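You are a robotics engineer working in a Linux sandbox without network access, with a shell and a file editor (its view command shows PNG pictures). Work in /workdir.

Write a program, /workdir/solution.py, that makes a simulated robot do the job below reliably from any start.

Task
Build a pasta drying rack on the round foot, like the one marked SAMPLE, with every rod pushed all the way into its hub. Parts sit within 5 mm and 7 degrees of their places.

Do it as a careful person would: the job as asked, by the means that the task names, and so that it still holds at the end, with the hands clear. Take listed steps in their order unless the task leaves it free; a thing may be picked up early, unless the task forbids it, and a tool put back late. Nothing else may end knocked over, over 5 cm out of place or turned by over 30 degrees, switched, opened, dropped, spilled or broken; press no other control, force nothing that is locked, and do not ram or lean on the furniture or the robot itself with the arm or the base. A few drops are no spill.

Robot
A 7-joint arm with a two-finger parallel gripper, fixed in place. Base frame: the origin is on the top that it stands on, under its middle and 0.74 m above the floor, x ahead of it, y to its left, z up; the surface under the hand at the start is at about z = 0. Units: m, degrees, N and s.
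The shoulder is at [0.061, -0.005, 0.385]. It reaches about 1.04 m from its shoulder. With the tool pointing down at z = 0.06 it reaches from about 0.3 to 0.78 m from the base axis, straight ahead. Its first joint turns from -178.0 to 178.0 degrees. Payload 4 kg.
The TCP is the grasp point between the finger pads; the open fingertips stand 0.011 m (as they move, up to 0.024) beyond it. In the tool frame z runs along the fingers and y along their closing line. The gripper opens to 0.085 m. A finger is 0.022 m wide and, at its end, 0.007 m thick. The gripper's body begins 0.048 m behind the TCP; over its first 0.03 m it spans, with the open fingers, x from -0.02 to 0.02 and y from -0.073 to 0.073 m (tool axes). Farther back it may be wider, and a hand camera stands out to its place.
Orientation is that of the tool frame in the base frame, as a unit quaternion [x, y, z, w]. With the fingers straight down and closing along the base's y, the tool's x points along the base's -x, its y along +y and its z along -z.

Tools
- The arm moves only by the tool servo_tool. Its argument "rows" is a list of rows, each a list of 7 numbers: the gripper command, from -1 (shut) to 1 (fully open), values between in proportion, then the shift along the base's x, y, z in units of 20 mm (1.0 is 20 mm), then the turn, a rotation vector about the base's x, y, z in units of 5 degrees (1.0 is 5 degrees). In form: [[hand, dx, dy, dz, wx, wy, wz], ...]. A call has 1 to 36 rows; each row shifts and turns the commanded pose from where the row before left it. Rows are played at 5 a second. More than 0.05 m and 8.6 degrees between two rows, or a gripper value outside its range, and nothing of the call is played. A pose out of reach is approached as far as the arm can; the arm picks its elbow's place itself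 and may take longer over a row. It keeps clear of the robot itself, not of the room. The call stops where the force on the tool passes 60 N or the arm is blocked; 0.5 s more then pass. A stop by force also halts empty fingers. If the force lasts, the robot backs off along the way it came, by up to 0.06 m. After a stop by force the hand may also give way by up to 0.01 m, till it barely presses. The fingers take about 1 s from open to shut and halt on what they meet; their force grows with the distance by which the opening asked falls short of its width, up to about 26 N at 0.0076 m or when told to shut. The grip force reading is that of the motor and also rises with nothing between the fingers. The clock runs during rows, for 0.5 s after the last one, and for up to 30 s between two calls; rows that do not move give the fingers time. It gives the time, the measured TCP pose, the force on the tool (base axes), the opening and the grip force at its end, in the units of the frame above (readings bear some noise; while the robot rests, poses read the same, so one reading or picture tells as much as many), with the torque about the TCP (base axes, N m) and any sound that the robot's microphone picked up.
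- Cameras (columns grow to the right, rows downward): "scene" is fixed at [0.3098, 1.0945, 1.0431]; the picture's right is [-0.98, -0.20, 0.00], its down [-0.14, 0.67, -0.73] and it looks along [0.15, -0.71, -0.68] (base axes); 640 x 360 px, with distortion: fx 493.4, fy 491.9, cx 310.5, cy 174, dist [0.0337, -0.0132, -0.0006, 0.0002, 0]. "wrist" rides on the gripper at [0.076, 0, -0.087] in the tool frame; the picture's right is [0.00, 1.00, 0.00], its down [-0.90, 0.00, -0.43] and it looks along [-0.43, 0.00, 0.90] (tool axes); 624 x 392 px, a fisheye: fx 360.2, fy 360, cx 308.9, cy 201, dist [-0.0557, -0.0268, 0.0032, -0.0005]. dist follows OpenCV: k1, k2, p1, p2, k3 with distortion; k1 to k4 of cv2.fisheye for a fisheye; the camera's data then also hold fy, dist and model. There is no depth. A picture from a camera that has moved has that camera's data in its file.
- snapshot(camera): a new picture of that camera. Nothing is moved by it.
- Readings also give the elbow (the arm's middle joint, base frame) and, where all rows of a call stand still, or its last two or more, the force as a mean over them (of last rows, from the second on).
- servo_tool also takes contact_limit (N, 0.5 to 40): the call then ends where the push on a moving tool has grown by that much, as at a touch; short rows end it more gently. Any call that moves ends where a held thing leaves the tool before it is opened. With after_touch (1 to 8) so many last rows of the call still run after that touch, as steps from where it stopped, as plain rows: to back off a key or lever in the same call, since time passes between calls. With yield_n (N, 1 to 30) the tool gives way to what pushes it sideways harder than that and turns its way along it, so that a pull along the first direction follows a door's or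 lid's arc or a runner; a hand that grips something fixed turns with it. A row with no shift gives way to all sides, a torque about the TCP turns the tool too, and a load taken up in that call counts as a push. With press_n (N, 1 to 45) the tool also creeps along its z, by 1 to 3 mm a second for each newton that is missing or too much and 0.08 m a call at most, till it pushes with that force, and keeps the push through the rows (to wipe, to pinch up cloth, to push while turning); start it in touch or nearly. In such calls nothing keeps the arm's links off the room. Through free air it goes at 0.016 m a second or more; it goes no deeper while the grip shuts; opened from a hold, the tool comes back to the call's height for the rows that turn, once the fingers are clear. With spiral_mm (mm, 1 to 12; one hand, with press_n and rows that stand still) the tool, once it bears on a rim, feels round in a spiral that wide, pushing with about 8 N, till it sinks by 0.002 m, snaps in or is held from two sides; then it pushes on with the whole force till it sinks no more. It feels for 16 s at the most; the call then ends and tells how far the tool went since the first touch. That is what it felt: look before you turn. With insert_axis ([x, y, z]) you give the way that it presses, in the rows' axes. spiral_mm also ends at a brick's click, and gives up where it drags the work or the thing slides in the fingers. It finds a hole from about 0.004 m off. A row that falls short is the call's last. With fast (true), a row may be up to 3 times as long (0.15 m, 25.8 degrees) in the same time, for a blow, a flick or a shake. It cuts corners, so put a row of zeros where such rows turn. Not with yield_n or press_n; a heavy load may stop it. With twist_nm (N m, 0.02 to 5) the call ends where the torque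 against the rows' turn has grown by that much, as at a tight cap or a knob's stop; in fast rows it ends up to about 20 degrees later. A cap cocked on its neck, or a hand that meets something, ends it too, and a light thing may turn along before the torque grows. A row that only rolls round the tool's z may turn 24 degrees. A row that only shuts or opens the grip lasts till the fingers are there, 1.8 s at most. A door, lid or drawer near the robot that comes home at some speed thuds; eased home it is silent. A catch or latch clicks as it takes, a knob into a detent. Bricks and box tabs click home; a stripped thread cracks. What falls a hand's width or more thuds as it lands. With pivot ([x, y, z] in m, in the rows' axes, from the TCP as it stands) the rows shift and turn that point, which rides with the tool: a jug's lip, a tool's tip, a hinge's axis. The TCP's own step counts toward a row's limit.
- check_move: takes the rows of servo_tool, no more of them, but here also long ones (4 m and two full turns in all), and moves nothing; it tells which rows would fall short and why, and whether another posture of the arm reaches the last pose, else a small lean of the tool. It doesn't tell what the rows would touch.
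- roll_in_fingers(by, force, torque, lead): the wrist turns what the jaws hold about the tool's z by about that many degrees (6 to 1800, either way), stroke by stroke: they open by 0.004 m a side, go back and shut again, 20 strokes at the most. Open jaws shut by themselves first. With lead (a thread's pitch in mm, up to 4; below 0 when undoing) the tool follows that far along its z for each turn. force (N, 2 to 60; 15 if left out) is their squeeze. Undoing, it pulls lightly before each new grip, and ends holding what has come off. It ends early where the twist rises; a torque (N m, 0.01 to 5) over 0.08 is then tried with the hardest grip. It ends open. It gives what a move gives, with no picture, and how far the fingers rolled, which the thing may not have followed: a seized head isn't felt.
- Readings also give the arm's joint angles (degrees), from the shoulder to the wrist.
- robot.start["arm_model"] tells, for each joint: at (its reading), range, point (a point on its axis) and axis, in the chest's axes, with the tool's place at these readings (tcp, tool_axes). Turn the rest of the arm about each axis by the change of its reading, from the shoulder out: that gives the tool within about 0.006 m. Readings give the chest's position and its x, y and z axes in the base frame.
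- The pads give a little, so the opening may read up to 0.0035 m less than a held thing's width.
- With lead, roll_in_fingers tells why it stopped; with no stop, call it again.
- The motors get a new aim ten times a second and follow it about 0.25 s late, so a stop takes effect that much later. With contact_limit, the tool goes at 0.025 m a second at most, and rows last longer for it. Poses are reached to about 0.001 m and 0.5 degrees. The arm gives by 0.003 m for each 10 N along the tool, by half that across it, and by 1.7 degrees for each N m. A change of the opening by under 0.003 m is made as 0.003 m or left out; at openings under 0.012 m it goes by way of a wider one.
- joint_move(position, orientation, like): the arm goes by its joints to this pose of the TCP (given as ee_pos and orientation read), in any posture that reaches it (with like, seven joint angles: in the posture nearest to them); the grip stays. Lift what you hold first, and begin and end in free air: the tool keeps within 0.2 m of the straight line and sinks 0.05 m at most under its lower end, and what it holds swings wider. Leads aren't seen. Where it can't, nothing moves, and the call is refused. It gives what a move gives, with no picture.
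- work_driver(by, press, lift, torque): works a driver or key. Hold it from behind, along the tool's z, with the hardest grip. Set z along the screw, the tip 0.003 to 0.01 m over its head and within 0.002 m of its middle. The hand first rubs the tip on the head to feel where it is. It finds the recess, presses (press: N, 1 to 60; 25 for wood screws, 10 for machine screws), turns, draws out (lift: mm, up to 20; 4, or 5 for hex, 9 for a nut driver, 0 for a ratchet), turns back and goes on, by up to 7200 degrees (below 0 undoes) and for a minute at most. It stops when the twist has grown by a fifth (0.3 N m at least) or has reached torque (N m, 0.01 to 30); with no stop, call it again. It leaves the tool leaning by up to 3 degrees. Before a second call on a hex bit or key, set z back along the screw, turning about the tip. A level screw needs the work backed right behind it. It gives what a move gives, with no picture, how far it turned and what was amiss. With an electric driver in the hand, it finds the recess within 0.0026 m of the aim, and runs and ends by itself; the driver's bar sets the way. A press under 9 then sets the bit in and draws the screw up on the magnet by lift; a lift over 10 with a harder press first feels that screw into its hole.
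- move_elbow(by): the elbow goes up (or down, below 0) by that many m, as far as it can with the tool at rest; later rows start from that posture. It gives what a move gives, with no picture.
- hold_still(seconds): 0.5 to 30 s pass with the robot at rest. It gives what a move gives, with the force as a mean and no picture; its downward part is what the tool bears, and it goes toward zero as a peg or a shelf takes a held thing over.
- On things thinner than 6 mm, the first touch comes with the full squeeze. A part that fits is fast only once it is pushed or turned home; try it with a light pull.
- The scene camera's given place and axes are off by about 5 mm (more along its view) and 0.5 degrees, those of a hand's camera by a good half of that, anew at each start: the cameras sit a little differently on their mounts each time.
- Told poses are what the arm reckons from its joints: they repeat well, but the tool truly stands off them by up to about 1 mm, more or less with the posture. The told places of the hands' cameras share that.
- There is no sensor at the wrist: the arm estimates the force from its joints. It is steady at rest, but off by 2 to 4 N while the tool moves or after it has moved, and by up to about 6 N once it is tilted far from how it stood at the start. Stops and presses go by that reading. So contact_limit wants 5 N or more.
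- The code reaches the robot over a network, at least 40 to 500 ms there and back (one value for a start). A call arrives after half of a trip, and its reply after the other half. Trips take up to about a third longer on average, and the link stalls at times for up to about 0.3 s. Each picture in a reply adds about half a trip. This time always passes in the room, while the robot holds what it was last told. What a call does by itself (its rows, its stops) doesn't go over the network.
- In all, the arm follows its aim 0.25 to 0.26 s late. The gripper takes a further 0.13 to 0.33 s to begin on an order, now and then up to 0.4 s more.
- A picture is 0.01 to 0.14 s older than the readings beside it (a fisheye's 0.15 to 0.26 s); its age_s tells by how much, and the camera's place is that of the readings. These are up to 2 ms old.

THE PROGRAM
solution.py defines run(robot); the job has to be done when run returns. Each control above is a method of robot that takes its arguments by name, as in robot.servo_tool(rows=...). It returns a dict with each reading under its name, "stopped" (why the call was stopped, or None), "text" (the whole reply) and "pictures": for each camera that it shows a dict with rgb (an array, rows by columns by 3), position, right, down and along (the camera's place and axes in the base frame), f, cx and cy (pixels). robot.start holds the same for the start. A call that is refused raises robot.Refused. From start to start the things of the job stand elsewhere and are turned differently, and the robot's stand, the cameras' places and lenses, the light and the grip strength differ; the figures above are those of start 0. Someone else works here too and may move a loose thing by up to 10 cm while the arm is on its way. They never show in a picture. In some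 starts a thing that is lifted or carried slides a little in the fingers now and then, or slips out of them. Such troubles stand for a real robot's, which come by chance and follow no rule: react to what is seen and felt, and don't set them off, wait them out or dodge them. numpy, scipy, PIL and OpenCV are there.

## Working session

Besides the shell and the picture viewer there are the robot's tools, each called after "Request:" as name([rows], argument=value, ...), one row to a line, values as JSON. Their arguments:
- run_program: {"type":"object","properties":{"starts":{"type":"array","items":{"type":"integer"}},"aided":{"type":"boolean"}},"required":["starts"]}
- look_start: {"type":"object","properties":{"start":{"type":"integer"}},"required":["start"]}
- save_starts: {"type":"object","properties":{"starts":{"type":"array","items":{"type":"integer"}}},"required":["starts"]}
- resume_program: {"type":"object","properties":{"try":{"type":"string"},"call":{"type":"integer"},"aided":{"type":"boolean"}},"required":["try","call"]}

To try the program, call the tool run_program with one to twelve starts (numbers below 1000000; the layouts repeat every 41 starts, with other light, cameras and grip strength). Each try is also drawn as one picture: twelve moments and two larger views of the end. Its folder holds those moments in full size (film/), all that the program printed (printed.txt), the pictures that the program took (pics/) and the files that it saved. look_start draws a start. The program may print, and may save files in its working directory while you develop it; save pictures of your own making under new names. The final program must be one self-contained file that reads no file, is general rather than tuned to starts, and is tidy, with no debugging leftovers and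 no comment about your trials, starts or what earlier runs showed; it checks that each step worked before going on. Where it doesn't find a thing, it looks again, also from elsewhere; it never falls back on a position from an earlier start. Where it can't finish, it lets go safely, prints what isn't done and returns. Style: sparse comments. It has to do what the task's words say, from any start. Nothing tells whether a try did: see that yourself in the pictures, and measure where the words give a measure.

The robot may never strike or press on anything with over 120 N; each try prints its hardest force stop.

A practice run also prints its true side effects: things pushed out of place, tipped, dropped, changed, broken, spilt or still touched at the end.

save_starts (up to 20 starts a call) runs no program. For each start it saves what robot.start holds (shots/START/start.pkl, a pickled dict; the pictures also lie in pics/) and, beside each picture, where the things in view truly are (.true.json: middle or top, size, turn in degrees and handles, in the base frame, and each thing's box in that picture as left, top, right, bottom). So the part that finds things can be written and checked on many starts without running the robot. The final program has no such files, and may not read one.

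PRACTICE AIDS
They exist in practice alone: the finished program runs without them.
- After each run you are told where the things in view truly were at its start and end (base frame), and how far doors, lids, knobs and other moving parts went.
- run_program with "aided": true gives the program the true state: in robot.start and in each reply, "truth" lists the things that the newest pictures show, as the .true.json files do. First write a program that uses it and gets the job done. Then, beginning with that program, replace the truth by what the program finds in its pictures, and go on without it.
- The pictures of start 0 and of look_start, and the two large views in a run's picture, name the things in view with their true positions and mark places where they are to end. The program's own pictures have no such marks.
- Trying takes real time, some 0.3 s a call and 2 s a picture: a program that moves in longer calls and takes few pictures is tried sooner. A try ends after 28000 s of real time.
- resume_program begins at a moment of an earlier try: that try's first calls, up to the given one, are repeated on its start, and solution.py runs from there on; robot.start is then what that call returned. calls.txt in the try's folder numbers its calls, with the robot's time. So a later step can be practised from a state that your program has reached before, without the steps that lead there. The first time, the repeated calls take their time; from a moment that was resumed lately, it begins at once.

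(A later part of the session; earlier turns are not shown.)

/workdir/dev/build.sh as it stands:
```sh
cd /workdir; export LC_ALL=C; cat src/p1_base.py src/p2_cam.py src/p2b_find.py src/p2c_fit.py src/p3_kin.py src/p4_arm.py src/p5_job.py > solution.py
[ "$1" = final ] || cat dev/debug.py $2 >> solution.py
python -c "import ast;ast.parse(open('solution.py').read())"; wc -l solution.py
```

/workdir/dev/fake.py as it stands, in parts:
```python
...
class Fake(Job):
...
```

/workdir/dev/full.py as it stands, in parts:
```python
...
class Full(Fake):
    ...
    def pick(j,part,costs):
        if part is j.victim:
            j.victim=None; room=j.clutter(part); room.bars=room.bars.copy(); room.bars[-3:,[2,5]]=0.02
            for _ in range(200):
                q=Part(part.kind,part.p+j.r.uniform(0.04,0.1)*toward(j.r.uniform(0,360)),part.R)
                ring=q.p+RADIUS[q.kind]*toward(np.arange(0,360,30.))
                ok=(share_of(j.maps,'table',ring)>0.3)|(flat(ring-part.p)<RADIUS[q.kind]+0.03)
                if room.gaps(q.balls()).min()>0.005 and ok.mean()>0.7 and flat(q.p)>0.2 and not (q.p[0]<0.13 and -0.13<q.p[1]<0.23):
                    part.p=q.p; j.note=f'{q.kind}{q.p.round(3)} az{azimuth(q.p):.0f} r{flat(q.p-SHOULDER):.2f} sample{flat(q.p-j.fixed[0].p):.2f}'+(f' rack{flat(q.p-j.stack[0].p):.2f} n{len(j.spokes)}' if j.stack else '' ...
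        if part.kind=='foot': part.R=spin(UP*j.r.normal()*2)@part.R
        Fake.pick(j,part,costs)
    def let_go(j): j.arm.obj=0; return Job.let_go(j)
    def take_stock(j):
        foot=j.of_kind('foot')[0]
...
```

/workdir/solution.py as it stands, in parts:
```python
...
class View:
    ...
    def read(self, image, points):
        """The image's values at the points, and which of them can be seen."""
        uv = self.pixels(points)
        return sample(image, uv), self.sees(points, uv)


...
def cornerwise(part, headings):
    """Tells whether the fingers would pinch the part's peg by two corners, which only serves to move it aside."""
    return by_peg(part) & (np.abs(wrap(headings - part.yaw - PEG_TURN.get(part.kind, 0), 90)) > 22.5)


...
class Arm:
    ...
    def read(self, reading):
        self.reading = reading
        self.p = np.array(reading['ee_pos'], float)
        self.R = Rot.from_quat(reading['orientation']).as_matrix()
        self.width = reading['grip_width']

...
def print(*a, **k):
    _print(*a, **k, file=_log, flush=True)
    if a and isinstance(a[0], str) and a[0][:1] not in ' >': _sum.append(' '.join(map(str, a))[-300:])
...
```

```bash
cd /workdir && for s in 109 16 38 20; do echo == $s; grep "^  pick\|CORNER\|Setback\|^  feel\|^  let_go\|fit_fallen" runs/064_start$s/log.txt | sed 's/q=\[[^]]*\]//; s/ f -> None//' | cut -c1-150 | head -44; done
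```

```text
== 109
  pick foot[385.9 238.7  -0. ]y27.9 w=0.016 pose=[ 0.387  0.24   0.052 27.887 -7.5    0.   ]  foot[ 5.3  0.  50.9]y-0.0 ax[-0.134  0.002 -0.991]
  let_go -> foot[385.8 238.8  -0. ]y27.9 pose=[ 0.396  0.244  0.121 27.887 -7.5    0.   ] 
  pick post[260.1  66.5  -0. ]y85.1 w=0.0222 pose=[  0.265   0.071   0.178  40.142 -30.      0.   ]  post[ 83.2   0.  157.7]y49.2 ax[-0.502 -0.001 -0.
  feel v23 -> True post[ 83.5  -0.2 157.7]y49.1 ax[-0.501  0.001 -0.865] lp=-30.1
 CORNER post 0.0222
  feel v24 -> True post[ 83.5  -0.2 157.8]y49.1 ax[-0.501  0.002 -0.866] lp=-30.0
  let_go -> post[520.5  46.4  -0.1]y20.8 pose=[  0.537   0.083   0.238  65.587 -30.047   0.   ] 
  pick hub[397.7 434.3  -0. ]y43.7 w=0.0222 pose=[  0.398   0.434   0.072 118.677   0.      0.   ]  hub[ 0.5  0.  72. ]y74.8 ax[-0.004 -0.002 -1.   ]
Setback: the hub slipped out of the fingers.
    fit_fallen hub [v30,v31] [0.3978 0.4345 0.    ] -> [0.9314,hub[362.7 419.4  -0.3]y90.0] (array([0., 0., 1.]), '')
    fit_fallen hub [v32,v33] [0.3628 0.4194 0.    ] -> [0.9200,hub[363.1 419.7  -0.1]y90.0] (array([-0., -0.,  1.]), '')
  pick hub[-18.  256.4  -0. ]y60.9 w=0.0222 pose=[ -0.013   0.261   0.074  45.945 -30.      0.   ]  hub[30.9  0.  67.5]y76.8 ax[-0.498 -0.003 -0.867]
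  feel v35 -> True hub[31.3  0.3 67.7]y76.9 ax[-0.492 -0.004 -0.87 ] lp=-29.5
 CORNER hub 0.0222
  feel v36 -> True hub[31.2  0.1 67.7]y76.8 ax[-0.491 -0.003 -0.871] lp=-29.4
  let_go -> hub[129.9 300.   -0.4]y-37.8 pose=[  0.162   0.324   0.134  36.866 -29.43    0.   ] 
  pick hub[ 60.4 358.1  -0. ]y42.3 w=0.0222 pose=[  0.069   0.362   0.072  27.306 -45.      0.   ]  hub[44.2  0.  57.9]y79.2 ax[-0.708  0.003 -0.706]
Setback: the hub slipped out of the fingers.
    fit_fallen hub [v42,v43] [0.0747 0.366  0.    ] -> [0.9293,hub[ 77.9 367.7  -0.3]y90.0 ax[-0.003  0.004  1.   ]] (array([-0.,  0.,  1.]), '')
    fit_fallen hub [v44,v45] [0.0778 0.3678 0.    ] -> [0.8889,hub[ 77.6 367.6  -0.7]y90.0] (array([0., 0., 1.]), '')
  pick post[520.9  45.7  -0. ]y20.4 w=0.016 pose=[  0.519   0.05    0.178 110.417 -22.5     0.   ]  post[ 62.8   0.  166.7]y0.1 ax[-0.383 -0.002 -0.92
  feel v47 -> True post[ 62.8   0.1 166.7]y0.1 ax[-0.383 -0.001 -0.924] lp=-22.5
  feel v48 -> True post[ 62.6   0.  166.8]y0.1 ax[-0.38  -0.001 -0.925] lp=-22.4
  let_go -> post[383.9 238.9  24.7]y27.8 pose=[  0.413   0.254   0.267  27.887 -22.351   0.   ] 
  pick hub[363.1 419.4  -0. ]y39.3 w=0.016 pose=[ 0.363  0.419  0.072 69.255  0.     0.   ]  hub[ 0.  0. 72.]y30.0
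  feel v52 -> True hub[ 0.3  0.1 72. ]y30.0 lp=-0.0
  feel v53 -> True hub[ 0.2 -0.  77.8]y30.0 ax[ 0.006 -0.001 -1.   ] lp=0.3
  let_go -> hub[385.2 239.1 174.9]y27.8 pose=[ 0.385  0.238  0.323 57.839  0.32   0.   ] 
Setback: enough.
== 16
  pick foot[486.2 157.7  -0. ]y35.9 w=0.0159 pose=[ 0.486  0.158  0.05  35.946  0.     0.   ]  foot[-0.2  0.  50.4]y0.2
  let_go -> foot[486.2 157.5  -0. ]y35.9 pose=[ 0.486  0.158  0.12  35.946  0.     0.   ] 
  pick post[405.5 303.8   0. ]y50.5 w=0.0224 pose=[  0.405   0.31    0.178  95.491 -30.      0.   ]  post[ 83.1   0.  158. ]y49.0 ax[-0.498  0.004 -0.
  feel v24 -> True post[ 82.7  -1.2 157.9]y48.8 ax[-0.499  0.009 -0.867] lp=-29.9
 CORNER post 0.0224
Setback: the post slipped out of the fingers.
    fit_fallen post [v28,v29] [0.2647 0.2099 0.    ] -> [0.9435,post[286.  206.8  18.1]y-22.5] (array([-0.38, -0.92,  0.01]), '')
    fit_fallen post [v30,v31] [0.2554 0.1329 0.    ] -> [0.9474,post[286.1 206.7  19.4]y-22.5] (array([-0.38, -0.92,  0.01]), '')
  pick hub[411.2 -25.   -0. ]y11.8 w=0.0224 pose=[ 0.411 -0.025  0.072 -3.189  0.     0.   ]  hub[-0.3  0.  71.6]y75.2
  feel v33 -> True hub[-1.2  0.  71.6]y75.2 ax[ 0.012  0.001 -1.   ] lp=0.7
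 CORNER hub 0.0224
  feel v34 -> True hub[-1.2  0.  71.6]y75.2 ax[ 0.011  0.002 -1.   ] lp=0.6
  let_go -> hub[700.6  90.3   0.6]y-67.2 pose=[0.7   0.09  0.141 8.005 0.605 0.   ] 
  pick hub[311.2  84.8  -0. ]y50.2 w=0.0224 pose=[  0.315   0.079   0.074 -54.806 -30.      0.   ]  hub[30.3  0.  67.8]y77.0 ax[-0.498 -0.003 -0.867]
  feel v37 -> True hub[29.4  0.2 68.1]y76.9 ax[-0.488 -0.003 -0.873] lp=-29.2
 CORNER hub 0.0224
  feel v38 -> True hub[29.4  0.2 68.2]y76.9 ax[-0.487 -0.003 -0.873] lp=-29.1
  let_go -> hub[369.9 -30.    0.1]y-40.6 ax[0.001 0.006 1.   ] pose=[  0.404  -0.006   0.134  34.472 -29.142   0.   ] 
  pick hub[668.6 182.9  -0. ]y23.2 w=0.0224 pose=[  0.67    0.174   0.072 -81.777 -45.      0.   ]  hub[44.3  0.  57.8]y79.2 ax[-0.706  0.001 -0.708]
  feel v41 -> True hub[43.8  0.2 58. ]y79.3 ax[-0.703 -0.001 -0.711] lp=-44.7
 CORNER hub 0.0224
  feel v42 -> True hub[43.8  0.2 58.1]y79.3 ax[-0.701 -0.002 -0.713] lp=-44.5
  let_go -> hub[519.6 375.6   0. ]y-135.6 ax[ 0.006 -0.004  1.   ] pose=[  0.549   0.324   0.121 -60.812 -44.525   0.   ] 
  pick knob[615.9  43.8   0. ]y-0.0 w=0.0316 pose=[  0.615   0.045   0.032 124.505  -7.5     0.   ]  knob[ 2.8  0.  31.5]y0.1 ax[-0.129 -0.    -0.992]
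  feel v45 -> True knob[ 2.9  0.1 31.5]y0.1 ax[-0.129 -0.    -0.992] lp=-7.4
  feel v46 -> True knob[ 2.9  0.1 31.5]y0.1 ax[-0.129 -0.    -0.992] lp=-7.4
  let_go -> knob[610.2 -89.8  -0.2]y110.5 pose=[  0.606  -0.081   0.1   110.707  -7.41    0.   ] 
  pick post[286.2 206.5  19.4]y-22.5 w=0.0267 pose=[  0.26    0.135   0.035  67.531 -15.     10.   ]  post[77.   0.  -3.9]y92.5 ax[-0.967 -0.     0.25
Setback: the post slipped out of the fingers.
    fit_fallen post [v52,v53] [0.2586 0.1338 0.    ] -> [1.0000,post[293.2 202.5  17. ]y-21.3] (array([-0.36, -0.93,  0.02]), '')
    fit_fallen post [v54,v55] [0.2642 0.128  0.    ] -> [0.9209,post[293.8 202.8  20.4]y-21.5] (array([-0.37, -0.93,  0.  ]), '')
  pick post[294.  202.9  20.4]y-21.6 w=0.0267 pose=[  0.269   0.131   0.035  68.42  -15.     10.   ]  post[77.3  0.  -4.2]y92.5 ax[-0.967  0.001  0.25
  feel v57 -> True post[76.6  0.4 -3.4]y92.4 ax[-0.969  0.     0.246] lp=-104.2
  feel v58 -> True post[76.7  0.4 -3.4]y92.3 ax[-0.969  0.001  0.246] lp=-104.2
  let_go -> post[ 70.8 369.7  20.7]y47.5 pose=[  0.113   0.33    0.104 137.422 -14.45    0.044] 
  pick post[ 71.  369.5  20. ]y47.2 w=0.0267 pose=[  0.142   0.313   0.037 137.18   30.     20.   ]  post[69.5  0.  61. ]y79.6 ax[-0.865  0.002 -0.502
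Setback: the post slipped out of the fingers.
    fit_fallen post [v63,v64] [0.1445 0.3123 0.    ] -> [0.9933,post[ 67.8 355.3  20.2]y50.6] (array([ 0.77, -0.63, -0.01]), '')
    fit_fallen post [v65,v66] [0.1296 0.3045 0.    ] -> [0.9527,post[ 67.7 355.2  19.4]y50.8] (array([ 0.78, -0.63,  0.01]), '')
  pick post[ 67.3 354.6  19.4]y50.9 w=0.0267 pose=[  0.141   0.302   0.037 -39.123 -30.    -20.   ]  post[-69.    0.   61.8]y-100.4 ax[ 0.862  0.003 -
  feel v68 -> True post[-70.1   0.2  61. ]y-100.3 ax[ 0.868  0.001 -0.496] lp=60.3
  feel v69 -> True post[-70.    0.1  61.1]y-100.3 ax[ 0.867  0.002 -0.498] lp=60.1
  let_go -> post[174.6 629.6  -0.4]y-90.0 pose=[  0.249   0.602   0.125 159.655  60.147   0.   ] 
  pick post[175.1 630.3   0. ]y0.3 w=0.0159 pose=[  0.173   0.63    0.177 180.257  -7.5     0.   ]  post[ 21.    0.  176.1]y0.2 ax[-0.13   0.001 -0.99
== 38
  pick foot[ 487.9 -132.2   -0. ]y13.2 w=0.016 pose=[ 0.488 -0.132  0.05  13.213  0.     0.   ]  foot[ 0.   0.  50.3]y-0.1
  let_go -> foot[ 487.9 -132.2   -0. ]y13.2 pose=[ 0.488 -0.132  0.12  13.213  0.     0.   ] 
  pick post[ 403.2 -360.4   -0. ]y33.8 w=0.0224 pose=[  0.404  -0.354   0.178  78.755 -30.      0.   ]  post[ 84.    0.  158.2]y49.3 ax[-0.502  0.002 
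  feel v23 -> True post[ 83.6  -1.  158.4]y49.1 ax[-0.499  0.006 -0.866] lp=-30.0
 CORNER post 0.0224
  feel v24 -> True post[ 83.6  -1.1 158.3]y49.1 ax[-0.5    0.006 -0.866] lp=-30.0
  let_go -> post[ 384.4 -555.7   -0. ]y-4.7 ax[ 0.007 -0.002  1.   ] pose=[  0.417  -0.528   0.239  40.353 -30.001   0.   ] 
Setback: the fingers missed the hub.
    fit_fallen hub [v30,v31] [0.5373 0.0515 0.    ] -> [0.9307,hub[536.8  -3.8  -0. ]y90.0] (array([ 0., -0.,  1.]), '')
    fit_fallen hub [v32,v33] [ 0.5369 -0.0039  0.    ] -> [0.9604,hub[536.3  -4.1  -0.9]y90.0 ax[0.005 0.001 1.   ]] (array([0.01, 0.  , 1.  ]), '')
  pick hub[ 664.2 -143.3   -0. ]y68.1 w=0.0224 pose=[ 0.66  -0.149  0.074 53.126 30.     0.   ]  hub[-30.8   0.   67.2]y76.9 ax[ 0.499 -0.003 -0.867]
  feel v35 -> True hub[-31.3  -0.2  67.2]y76.9 ax[ 0.499 -0.003 -0.867] lp=29.9
 CORNER hub 0.0224
  feel v36 -> True hub[-31.3  -0.2  67.2]y76.9 ax[ 0.499 -0.003 -0.867] lp=29.9
  let_go -> hub[640.  149.7  -0.1]y-0.8 pose=[ 0.629  0.11   0.133 74.5   29.926  0.   ] 
  pick hub[192.8  70.3  -0. ]y45.2 w=0.0224 pose=[  0.201   0.075   0.072  30.207 -45.      0.   ]  hub[44.8  0.  57.9]y79.0 ax[-0.708  0.002 -0.706]
  feel v39 -> True hub[44.8 -0.4 57.8]y79.0 ax[-0.71   0.002 -0.704] lp=-45.3
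 CORNER hub 0.0224
  feel v40 -> True hub[44.8 -0.3 57.8]y79.1 ax[-0.71   0.001 -0.704] lp=-45.2
  let_go -> hub[325.7  90.5   0.2]y-55.8 pose=[  0.381   0.109   0.121  18.759 -45.228   0.   ] 
  pick post[ 385.5 -555.6   -0. ]y84.1 w=0.016 pose=[ 0.385 -0.556  0.176 -5.921  0.     0.   ]  post[ -0.4   0.  175.9]y-0.2
  feel v43 -> True post[ -1.7   0.1 175.9]y-0.2 ax[ 0.007 -0.002 -1.   ] lp=0.4
  feel v44 -> True post[ -1.7   0.1 175.9]y-0.2 ax[ 0.006 -0.002 -1.   ] lp=0.4
  let_go -> post[ 488.  -131.9   24.7]y13.6 ax[-0.001  0.005  1.   ] pose=[ 0.488 -0.132  0.27  13.213  0.364  0.   ] 
  pick hub[536.6  -4.   -0. ]y35.8 w=0.016 pose=[ 0.537 -0.004  0.072 65.845  0.     0.   ]  hub[-0.1  0.  72.1]y29.8
  feel v48 -> True hub[-0.2 -0.2 72.1]y29.8 lp=0.1
  feel v49 -> True hub[-0.1 -0.2 72.1]y29.8 lp=0.1
  let_go -> hub[ 487.8 -132.1  174.7]y13.7 pose=[ 0.488 -0.133  0.317 43.403  0.12   0.   ] 
Setback: enough.
== 20
  pick foot[296.9 254.9  -0. ]y55.0 w=0.0161 pose=[ 0.298  0.256  0.052 54.991 -7.5    0.   ]  foot[ 4.4  0.  51.5]y0.0 ax[-0.13  -0.    -0.991]
  let_go -> foot[297.1 254.7  -0. ]y55.0 pose=[ 0.303  0.264  0.121 54.991 -7.5    0.   ] 
  pick foot[297.1 254.7  -0. ]y54.6 w=0.0161 pose=[ 0.298  0.256  0.052 54.56  -7.5    0.   ]  foot[ 5.2  0.  51. ]y0.1 ax[-0.132 -0.001 -0.991]
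  feel v24 -> True foot[ 4.6  0.1 51. ]y0.1 ax[-0.133 -0.002 -0.991] lp=-7.6
  feel v25 -> True foot[ 4.6  0.  51. ]y0.1 ax[-0.135 -0.003 -0.991] lp=-7.7
  let_go -> foot[310.  315.4   0.1]y51.4 pose=[ 0.317  0.324  0.119 51.563 -7.732  0.   ] 
  pick foot[310.2 315.4   0. ]y50.6 w=0.0161 pose=[ 0.311  0.317  0.052 50.6   -7.5    0.   ]  foot[ 4.8  0.  50.8]y-0.2 ax[-0.134 -0.001 -0.991]
  let_go -> foot[310.2 315.5   0. ]y50.6 pose=[ 0.317  0.324  0.121 50.6   -7.5    0.   ] 
  pick post[478.3 150.1   0. ]y73.7 w=0.0223 pose=[  0.475   0.156   0.178 118.708 -30.      0.   ]  post[ 82.5   0.  158.3]y49.2 ax[-0.496  0.003 -0.
  feel v30 -> True post[ 81.7  -0.6 158.3]y49.2 ax[-0.497  0.005 -0.868] lp=-29.8
 CORNER post 0.0223
  feel v31 -> True post[ 81.7  -0.6 158.3]y49.2 ax[-0.496  0.003 -0.868] lp=-29.8
  let_go -> post[ 595.5 -254.7    0.4]y49.3 pose=[  0.592  -0.213   0.238  94.516 -29.757   0.   ] 
  pick hub[ 31.  276.9  -0. ]y83.4 w=0.0223 pose=[  0.031   0.277   0.072 158.364   0.      0.   ]  hub[-0.2  0.  72.3]y75.1 ax[-0.001  0.004 -1.   ]
  feel v34 -> True hub[-0.5 -0.3 72.3]y75.1 ax[-0.003  0.005 -1.   ] lp=-0.2
 CORNER hub 0.0223
  feel v35 -> True hub[-0.5 -0.3 72.3]y75.1 ax[-0.002  0.006 -1.   ] lp=-0.1
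  let_go -> hub[235.  570.5   0.2]y77.9 ax[0.005 0.006 1.   ] pose=[  0.234   0.571   0.141 152.933  -0.129   0.   ] 
  pick hub[387.5  85.8  -0. ]y54.4 w=0.0223 pose=[  0.393   0.09    0.074  39.404 -30.      0.   ]  hub[30.7  0.  67.2]y77.0 ax[-0.502 -0.002 -0.865]
  feel v38 -> True hub[30.1  0.1 67.5]y77.0 ax[-0.494 -0.003 -0.869] lp=-29.6
 CORNER hub 0.0223
  feel v39 -> True hub[30.1  0.1 67.5]y77.1 ax[-0.493 -0.005 -0.87 ] lp=-29.5
  let_go -> hub[490.1 120.2   0.4]y-39.6 ax[0.002 0.005 1.   ] pose=[  0.524   0.144   0.133  35.593 -29.546   0.   ] 
  pick hub[453.4 300.2  -0. ]y55.6 w=0.0223 pose=[  0.447   0.307   0.072 130.59  -45.      0.   ]  hub[44.1  0.  57.8]y79.4 ax[-0.708 -0.004 -0.707]
Setback: the hub slipped out of the fingers.
    fit_fallen hub [v45,v46] [0.4408 0.3138 0.    ] -> [0.9600,hub[459.2 369.4  -1.4]y90.0 ax[-0.006 -0.002  1.   ]] (array([-0.01, -0.  ,  1.  ]), ''
    fit_fallen hub [v47,v48] [0.4591 0.3694 0.    ] -> [0.9314,hub[458.9 369.4   0.3]y90.0] (array([-0., -0.,  1.]), '')
  pick knob[279.7 142.5   0. ]y-0.0 w=0.0317 pose=[  0.284   0.143   0.031   2.971 -22.5     0.   ]  knob[ 7.6  0.  31.8]y0.3 ax[-0.379 -0.003 -0.926]
  feel v51 -> True knob[ 6.7 -0.1 31.8]y0.3 ax[-0.379 -0.003 -0.925] lp=-22.3
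  feel v52 -> True knob[ 6.7 -0.1 31.8]y0.3 ax[-0.379 -0.003 -0.925] lp=-22.3
  let_go -> knob[340.2  45.1   0.1]y-11.3 pose=[  0.372   0.039   0.096 -10.87  -22.278   0.   ] 
  pick post[ 594.8 -254.2    0. ]y50.4 w=0.0161 pose=[ 0.595 -0.254  0.176 50.38   0.     0.   ]  post[  0.4   0.  175.9]y0.0
  feel v55 -> True post[ -0.3  -0.8 175.9]y0.0 ax[ 0.001  0.006 -1.   ] lp=0.1
  feel v56 -> True post[  0.3  -0.3 175.9]y0.0 ax[ 0.006  0.002 -1.   ] lp=0.3
  feel v57 -> True post[ -4.4  -0.  179.3]y0.0 ax[ 0.023  0.    -1.   ] lp=1.3
  let_go -> post[309.4 315.   23.6]y50.9 pose=[ 0.312  0.317  0.273 50.6    0.333  0.   ] 
  pick hub[458.8 369.2  -0. ]y55.6 w=0.0161 pose=[ 0.459  0.369  0.072 85.599  0.     0.   ]  hub[-0.2  0.  72.3]y30.2
  feel v61 -> True hub[-0.8 -0.1 72.3]y30.2 lp=-0.1
  feel v62 -> True hub[-0.8 -0.2 72.3]y30.2 lp=-0.0
  let_go -> hub[310.2 315.3 174.8]y50.5 pose=[ 0.311  0.317  0.317 80.751 -0.049  0.   ] 
Setback: enough.
```

```bash
cd /workdir && python - <<'E'
s=open('dev/full.py').read()
s=s.replace("        Fake.pick(j,part,costs)\n","        Fake.pick(j,part,costs)\n        if cornerwise(part,j.arm.pose[3]): print('corner',part.kind)\n")
open('dev/full.py','w').write(s)
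E
time python dev/full.py "[(27,s,0) for s in range(24)]+[(k,s,0) for s in range(5,8) for k in range(40)]" 2>&1 | cut -c1-220; bash dev/build.sh final; diff solution.py solution_063.bak
```

```text
ok 144 / 144 picks 19.51 t 6.0
2024 solution.py
730c730
<         return np.minimum(drums.min(-1), segment_gaps(p, self.bars[bars]).min(-1, initial=np.inf)) - balls[..., 3]
---
>         return np.minimum(drums.min(-1), segment_gaps(p, self.bars[bars]).min(-1)) - balls[..., 3]
741,744c741,742
<         gaps = self.gaps(np.dstack([arm, np.full(arm.shape[:2], 0.052)]), slice(1, -len(STAND)))
<         # The arm needs less room at the robot's own mast, which its elbow dodges by itself.
<         gaps = np.minimum(gaps, segment_gaps(arm, self.bars[:1])[..., 0] - 0.04)
<         return np.minimum(self.hand_gaps(poses, balls), gaps.min(1)), strain
---
>         arm = np.dstack([arm, np.full(arm.shape[:2], 0.052)])
>         return np.minimum(self.hand_gaps(poses, balls), self.gaps(arm, slice(-len(STAND))).min(1)), strain
864,868d861
< def cornerwise(part, headings):
<     """Tells whether the fingers would pinch the part's peg by two corners, which only serves to move it aside."""
<     return by_peg(part) & (np.abs(wrap(headings - part.yaw - PEG_TURN.get(part.kind, 0), 90)) > 22.5)
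< 
< 
880c873
<         return grid(part.yaw + PEG_TURN[part.kind] + np.arange(8) * 45, PITCHES, [0])
---
>         return grid(part.yaw + PEG_TURN[part.kind] + np.arange(4) * 90, PITCHES, [0])
914c907
<         held = Part.standing(part.kind, part.p, pose[3] - PEG_TURN.get(part.kind, 0) - 45 * cornerwise(part, pose[3]))
---
>         held = Part.standing(part.kind, part.p, pose[3] - PEG_TURN.get(part.kind, 0))
1339c1332
<         return cost + 2 * posture(poses)[2] ** 8 + lean_cost(poses) + 2 * AWKWARD * cornerwise(part, angles[:, 0])
---
>         return cost + 2 * posture(poses)[2] ** 8 + lean_cost(poses)
1371c1364
<             view, by_corners = self.look(), cornerwise(part, aimed[3])
---
>             view = self.look()
1375d1367
<             poses = poses[cornerwise(part, poses[:, 3]) == by_corners]
1387c1379
<         if not -0.0025 < arm.grip(0) - width < 0.0025 + 0.006 * by_corners:
---
>         if abs(arm.grip(0) - width) > 0.0025:
real	7m16.409s
user	14m12.996s
sys	0m3.668s
```

```bash
cd /workdir && cp solution.py solution_065.bak && cp -r src src_v10
```

```text
(no output)
```

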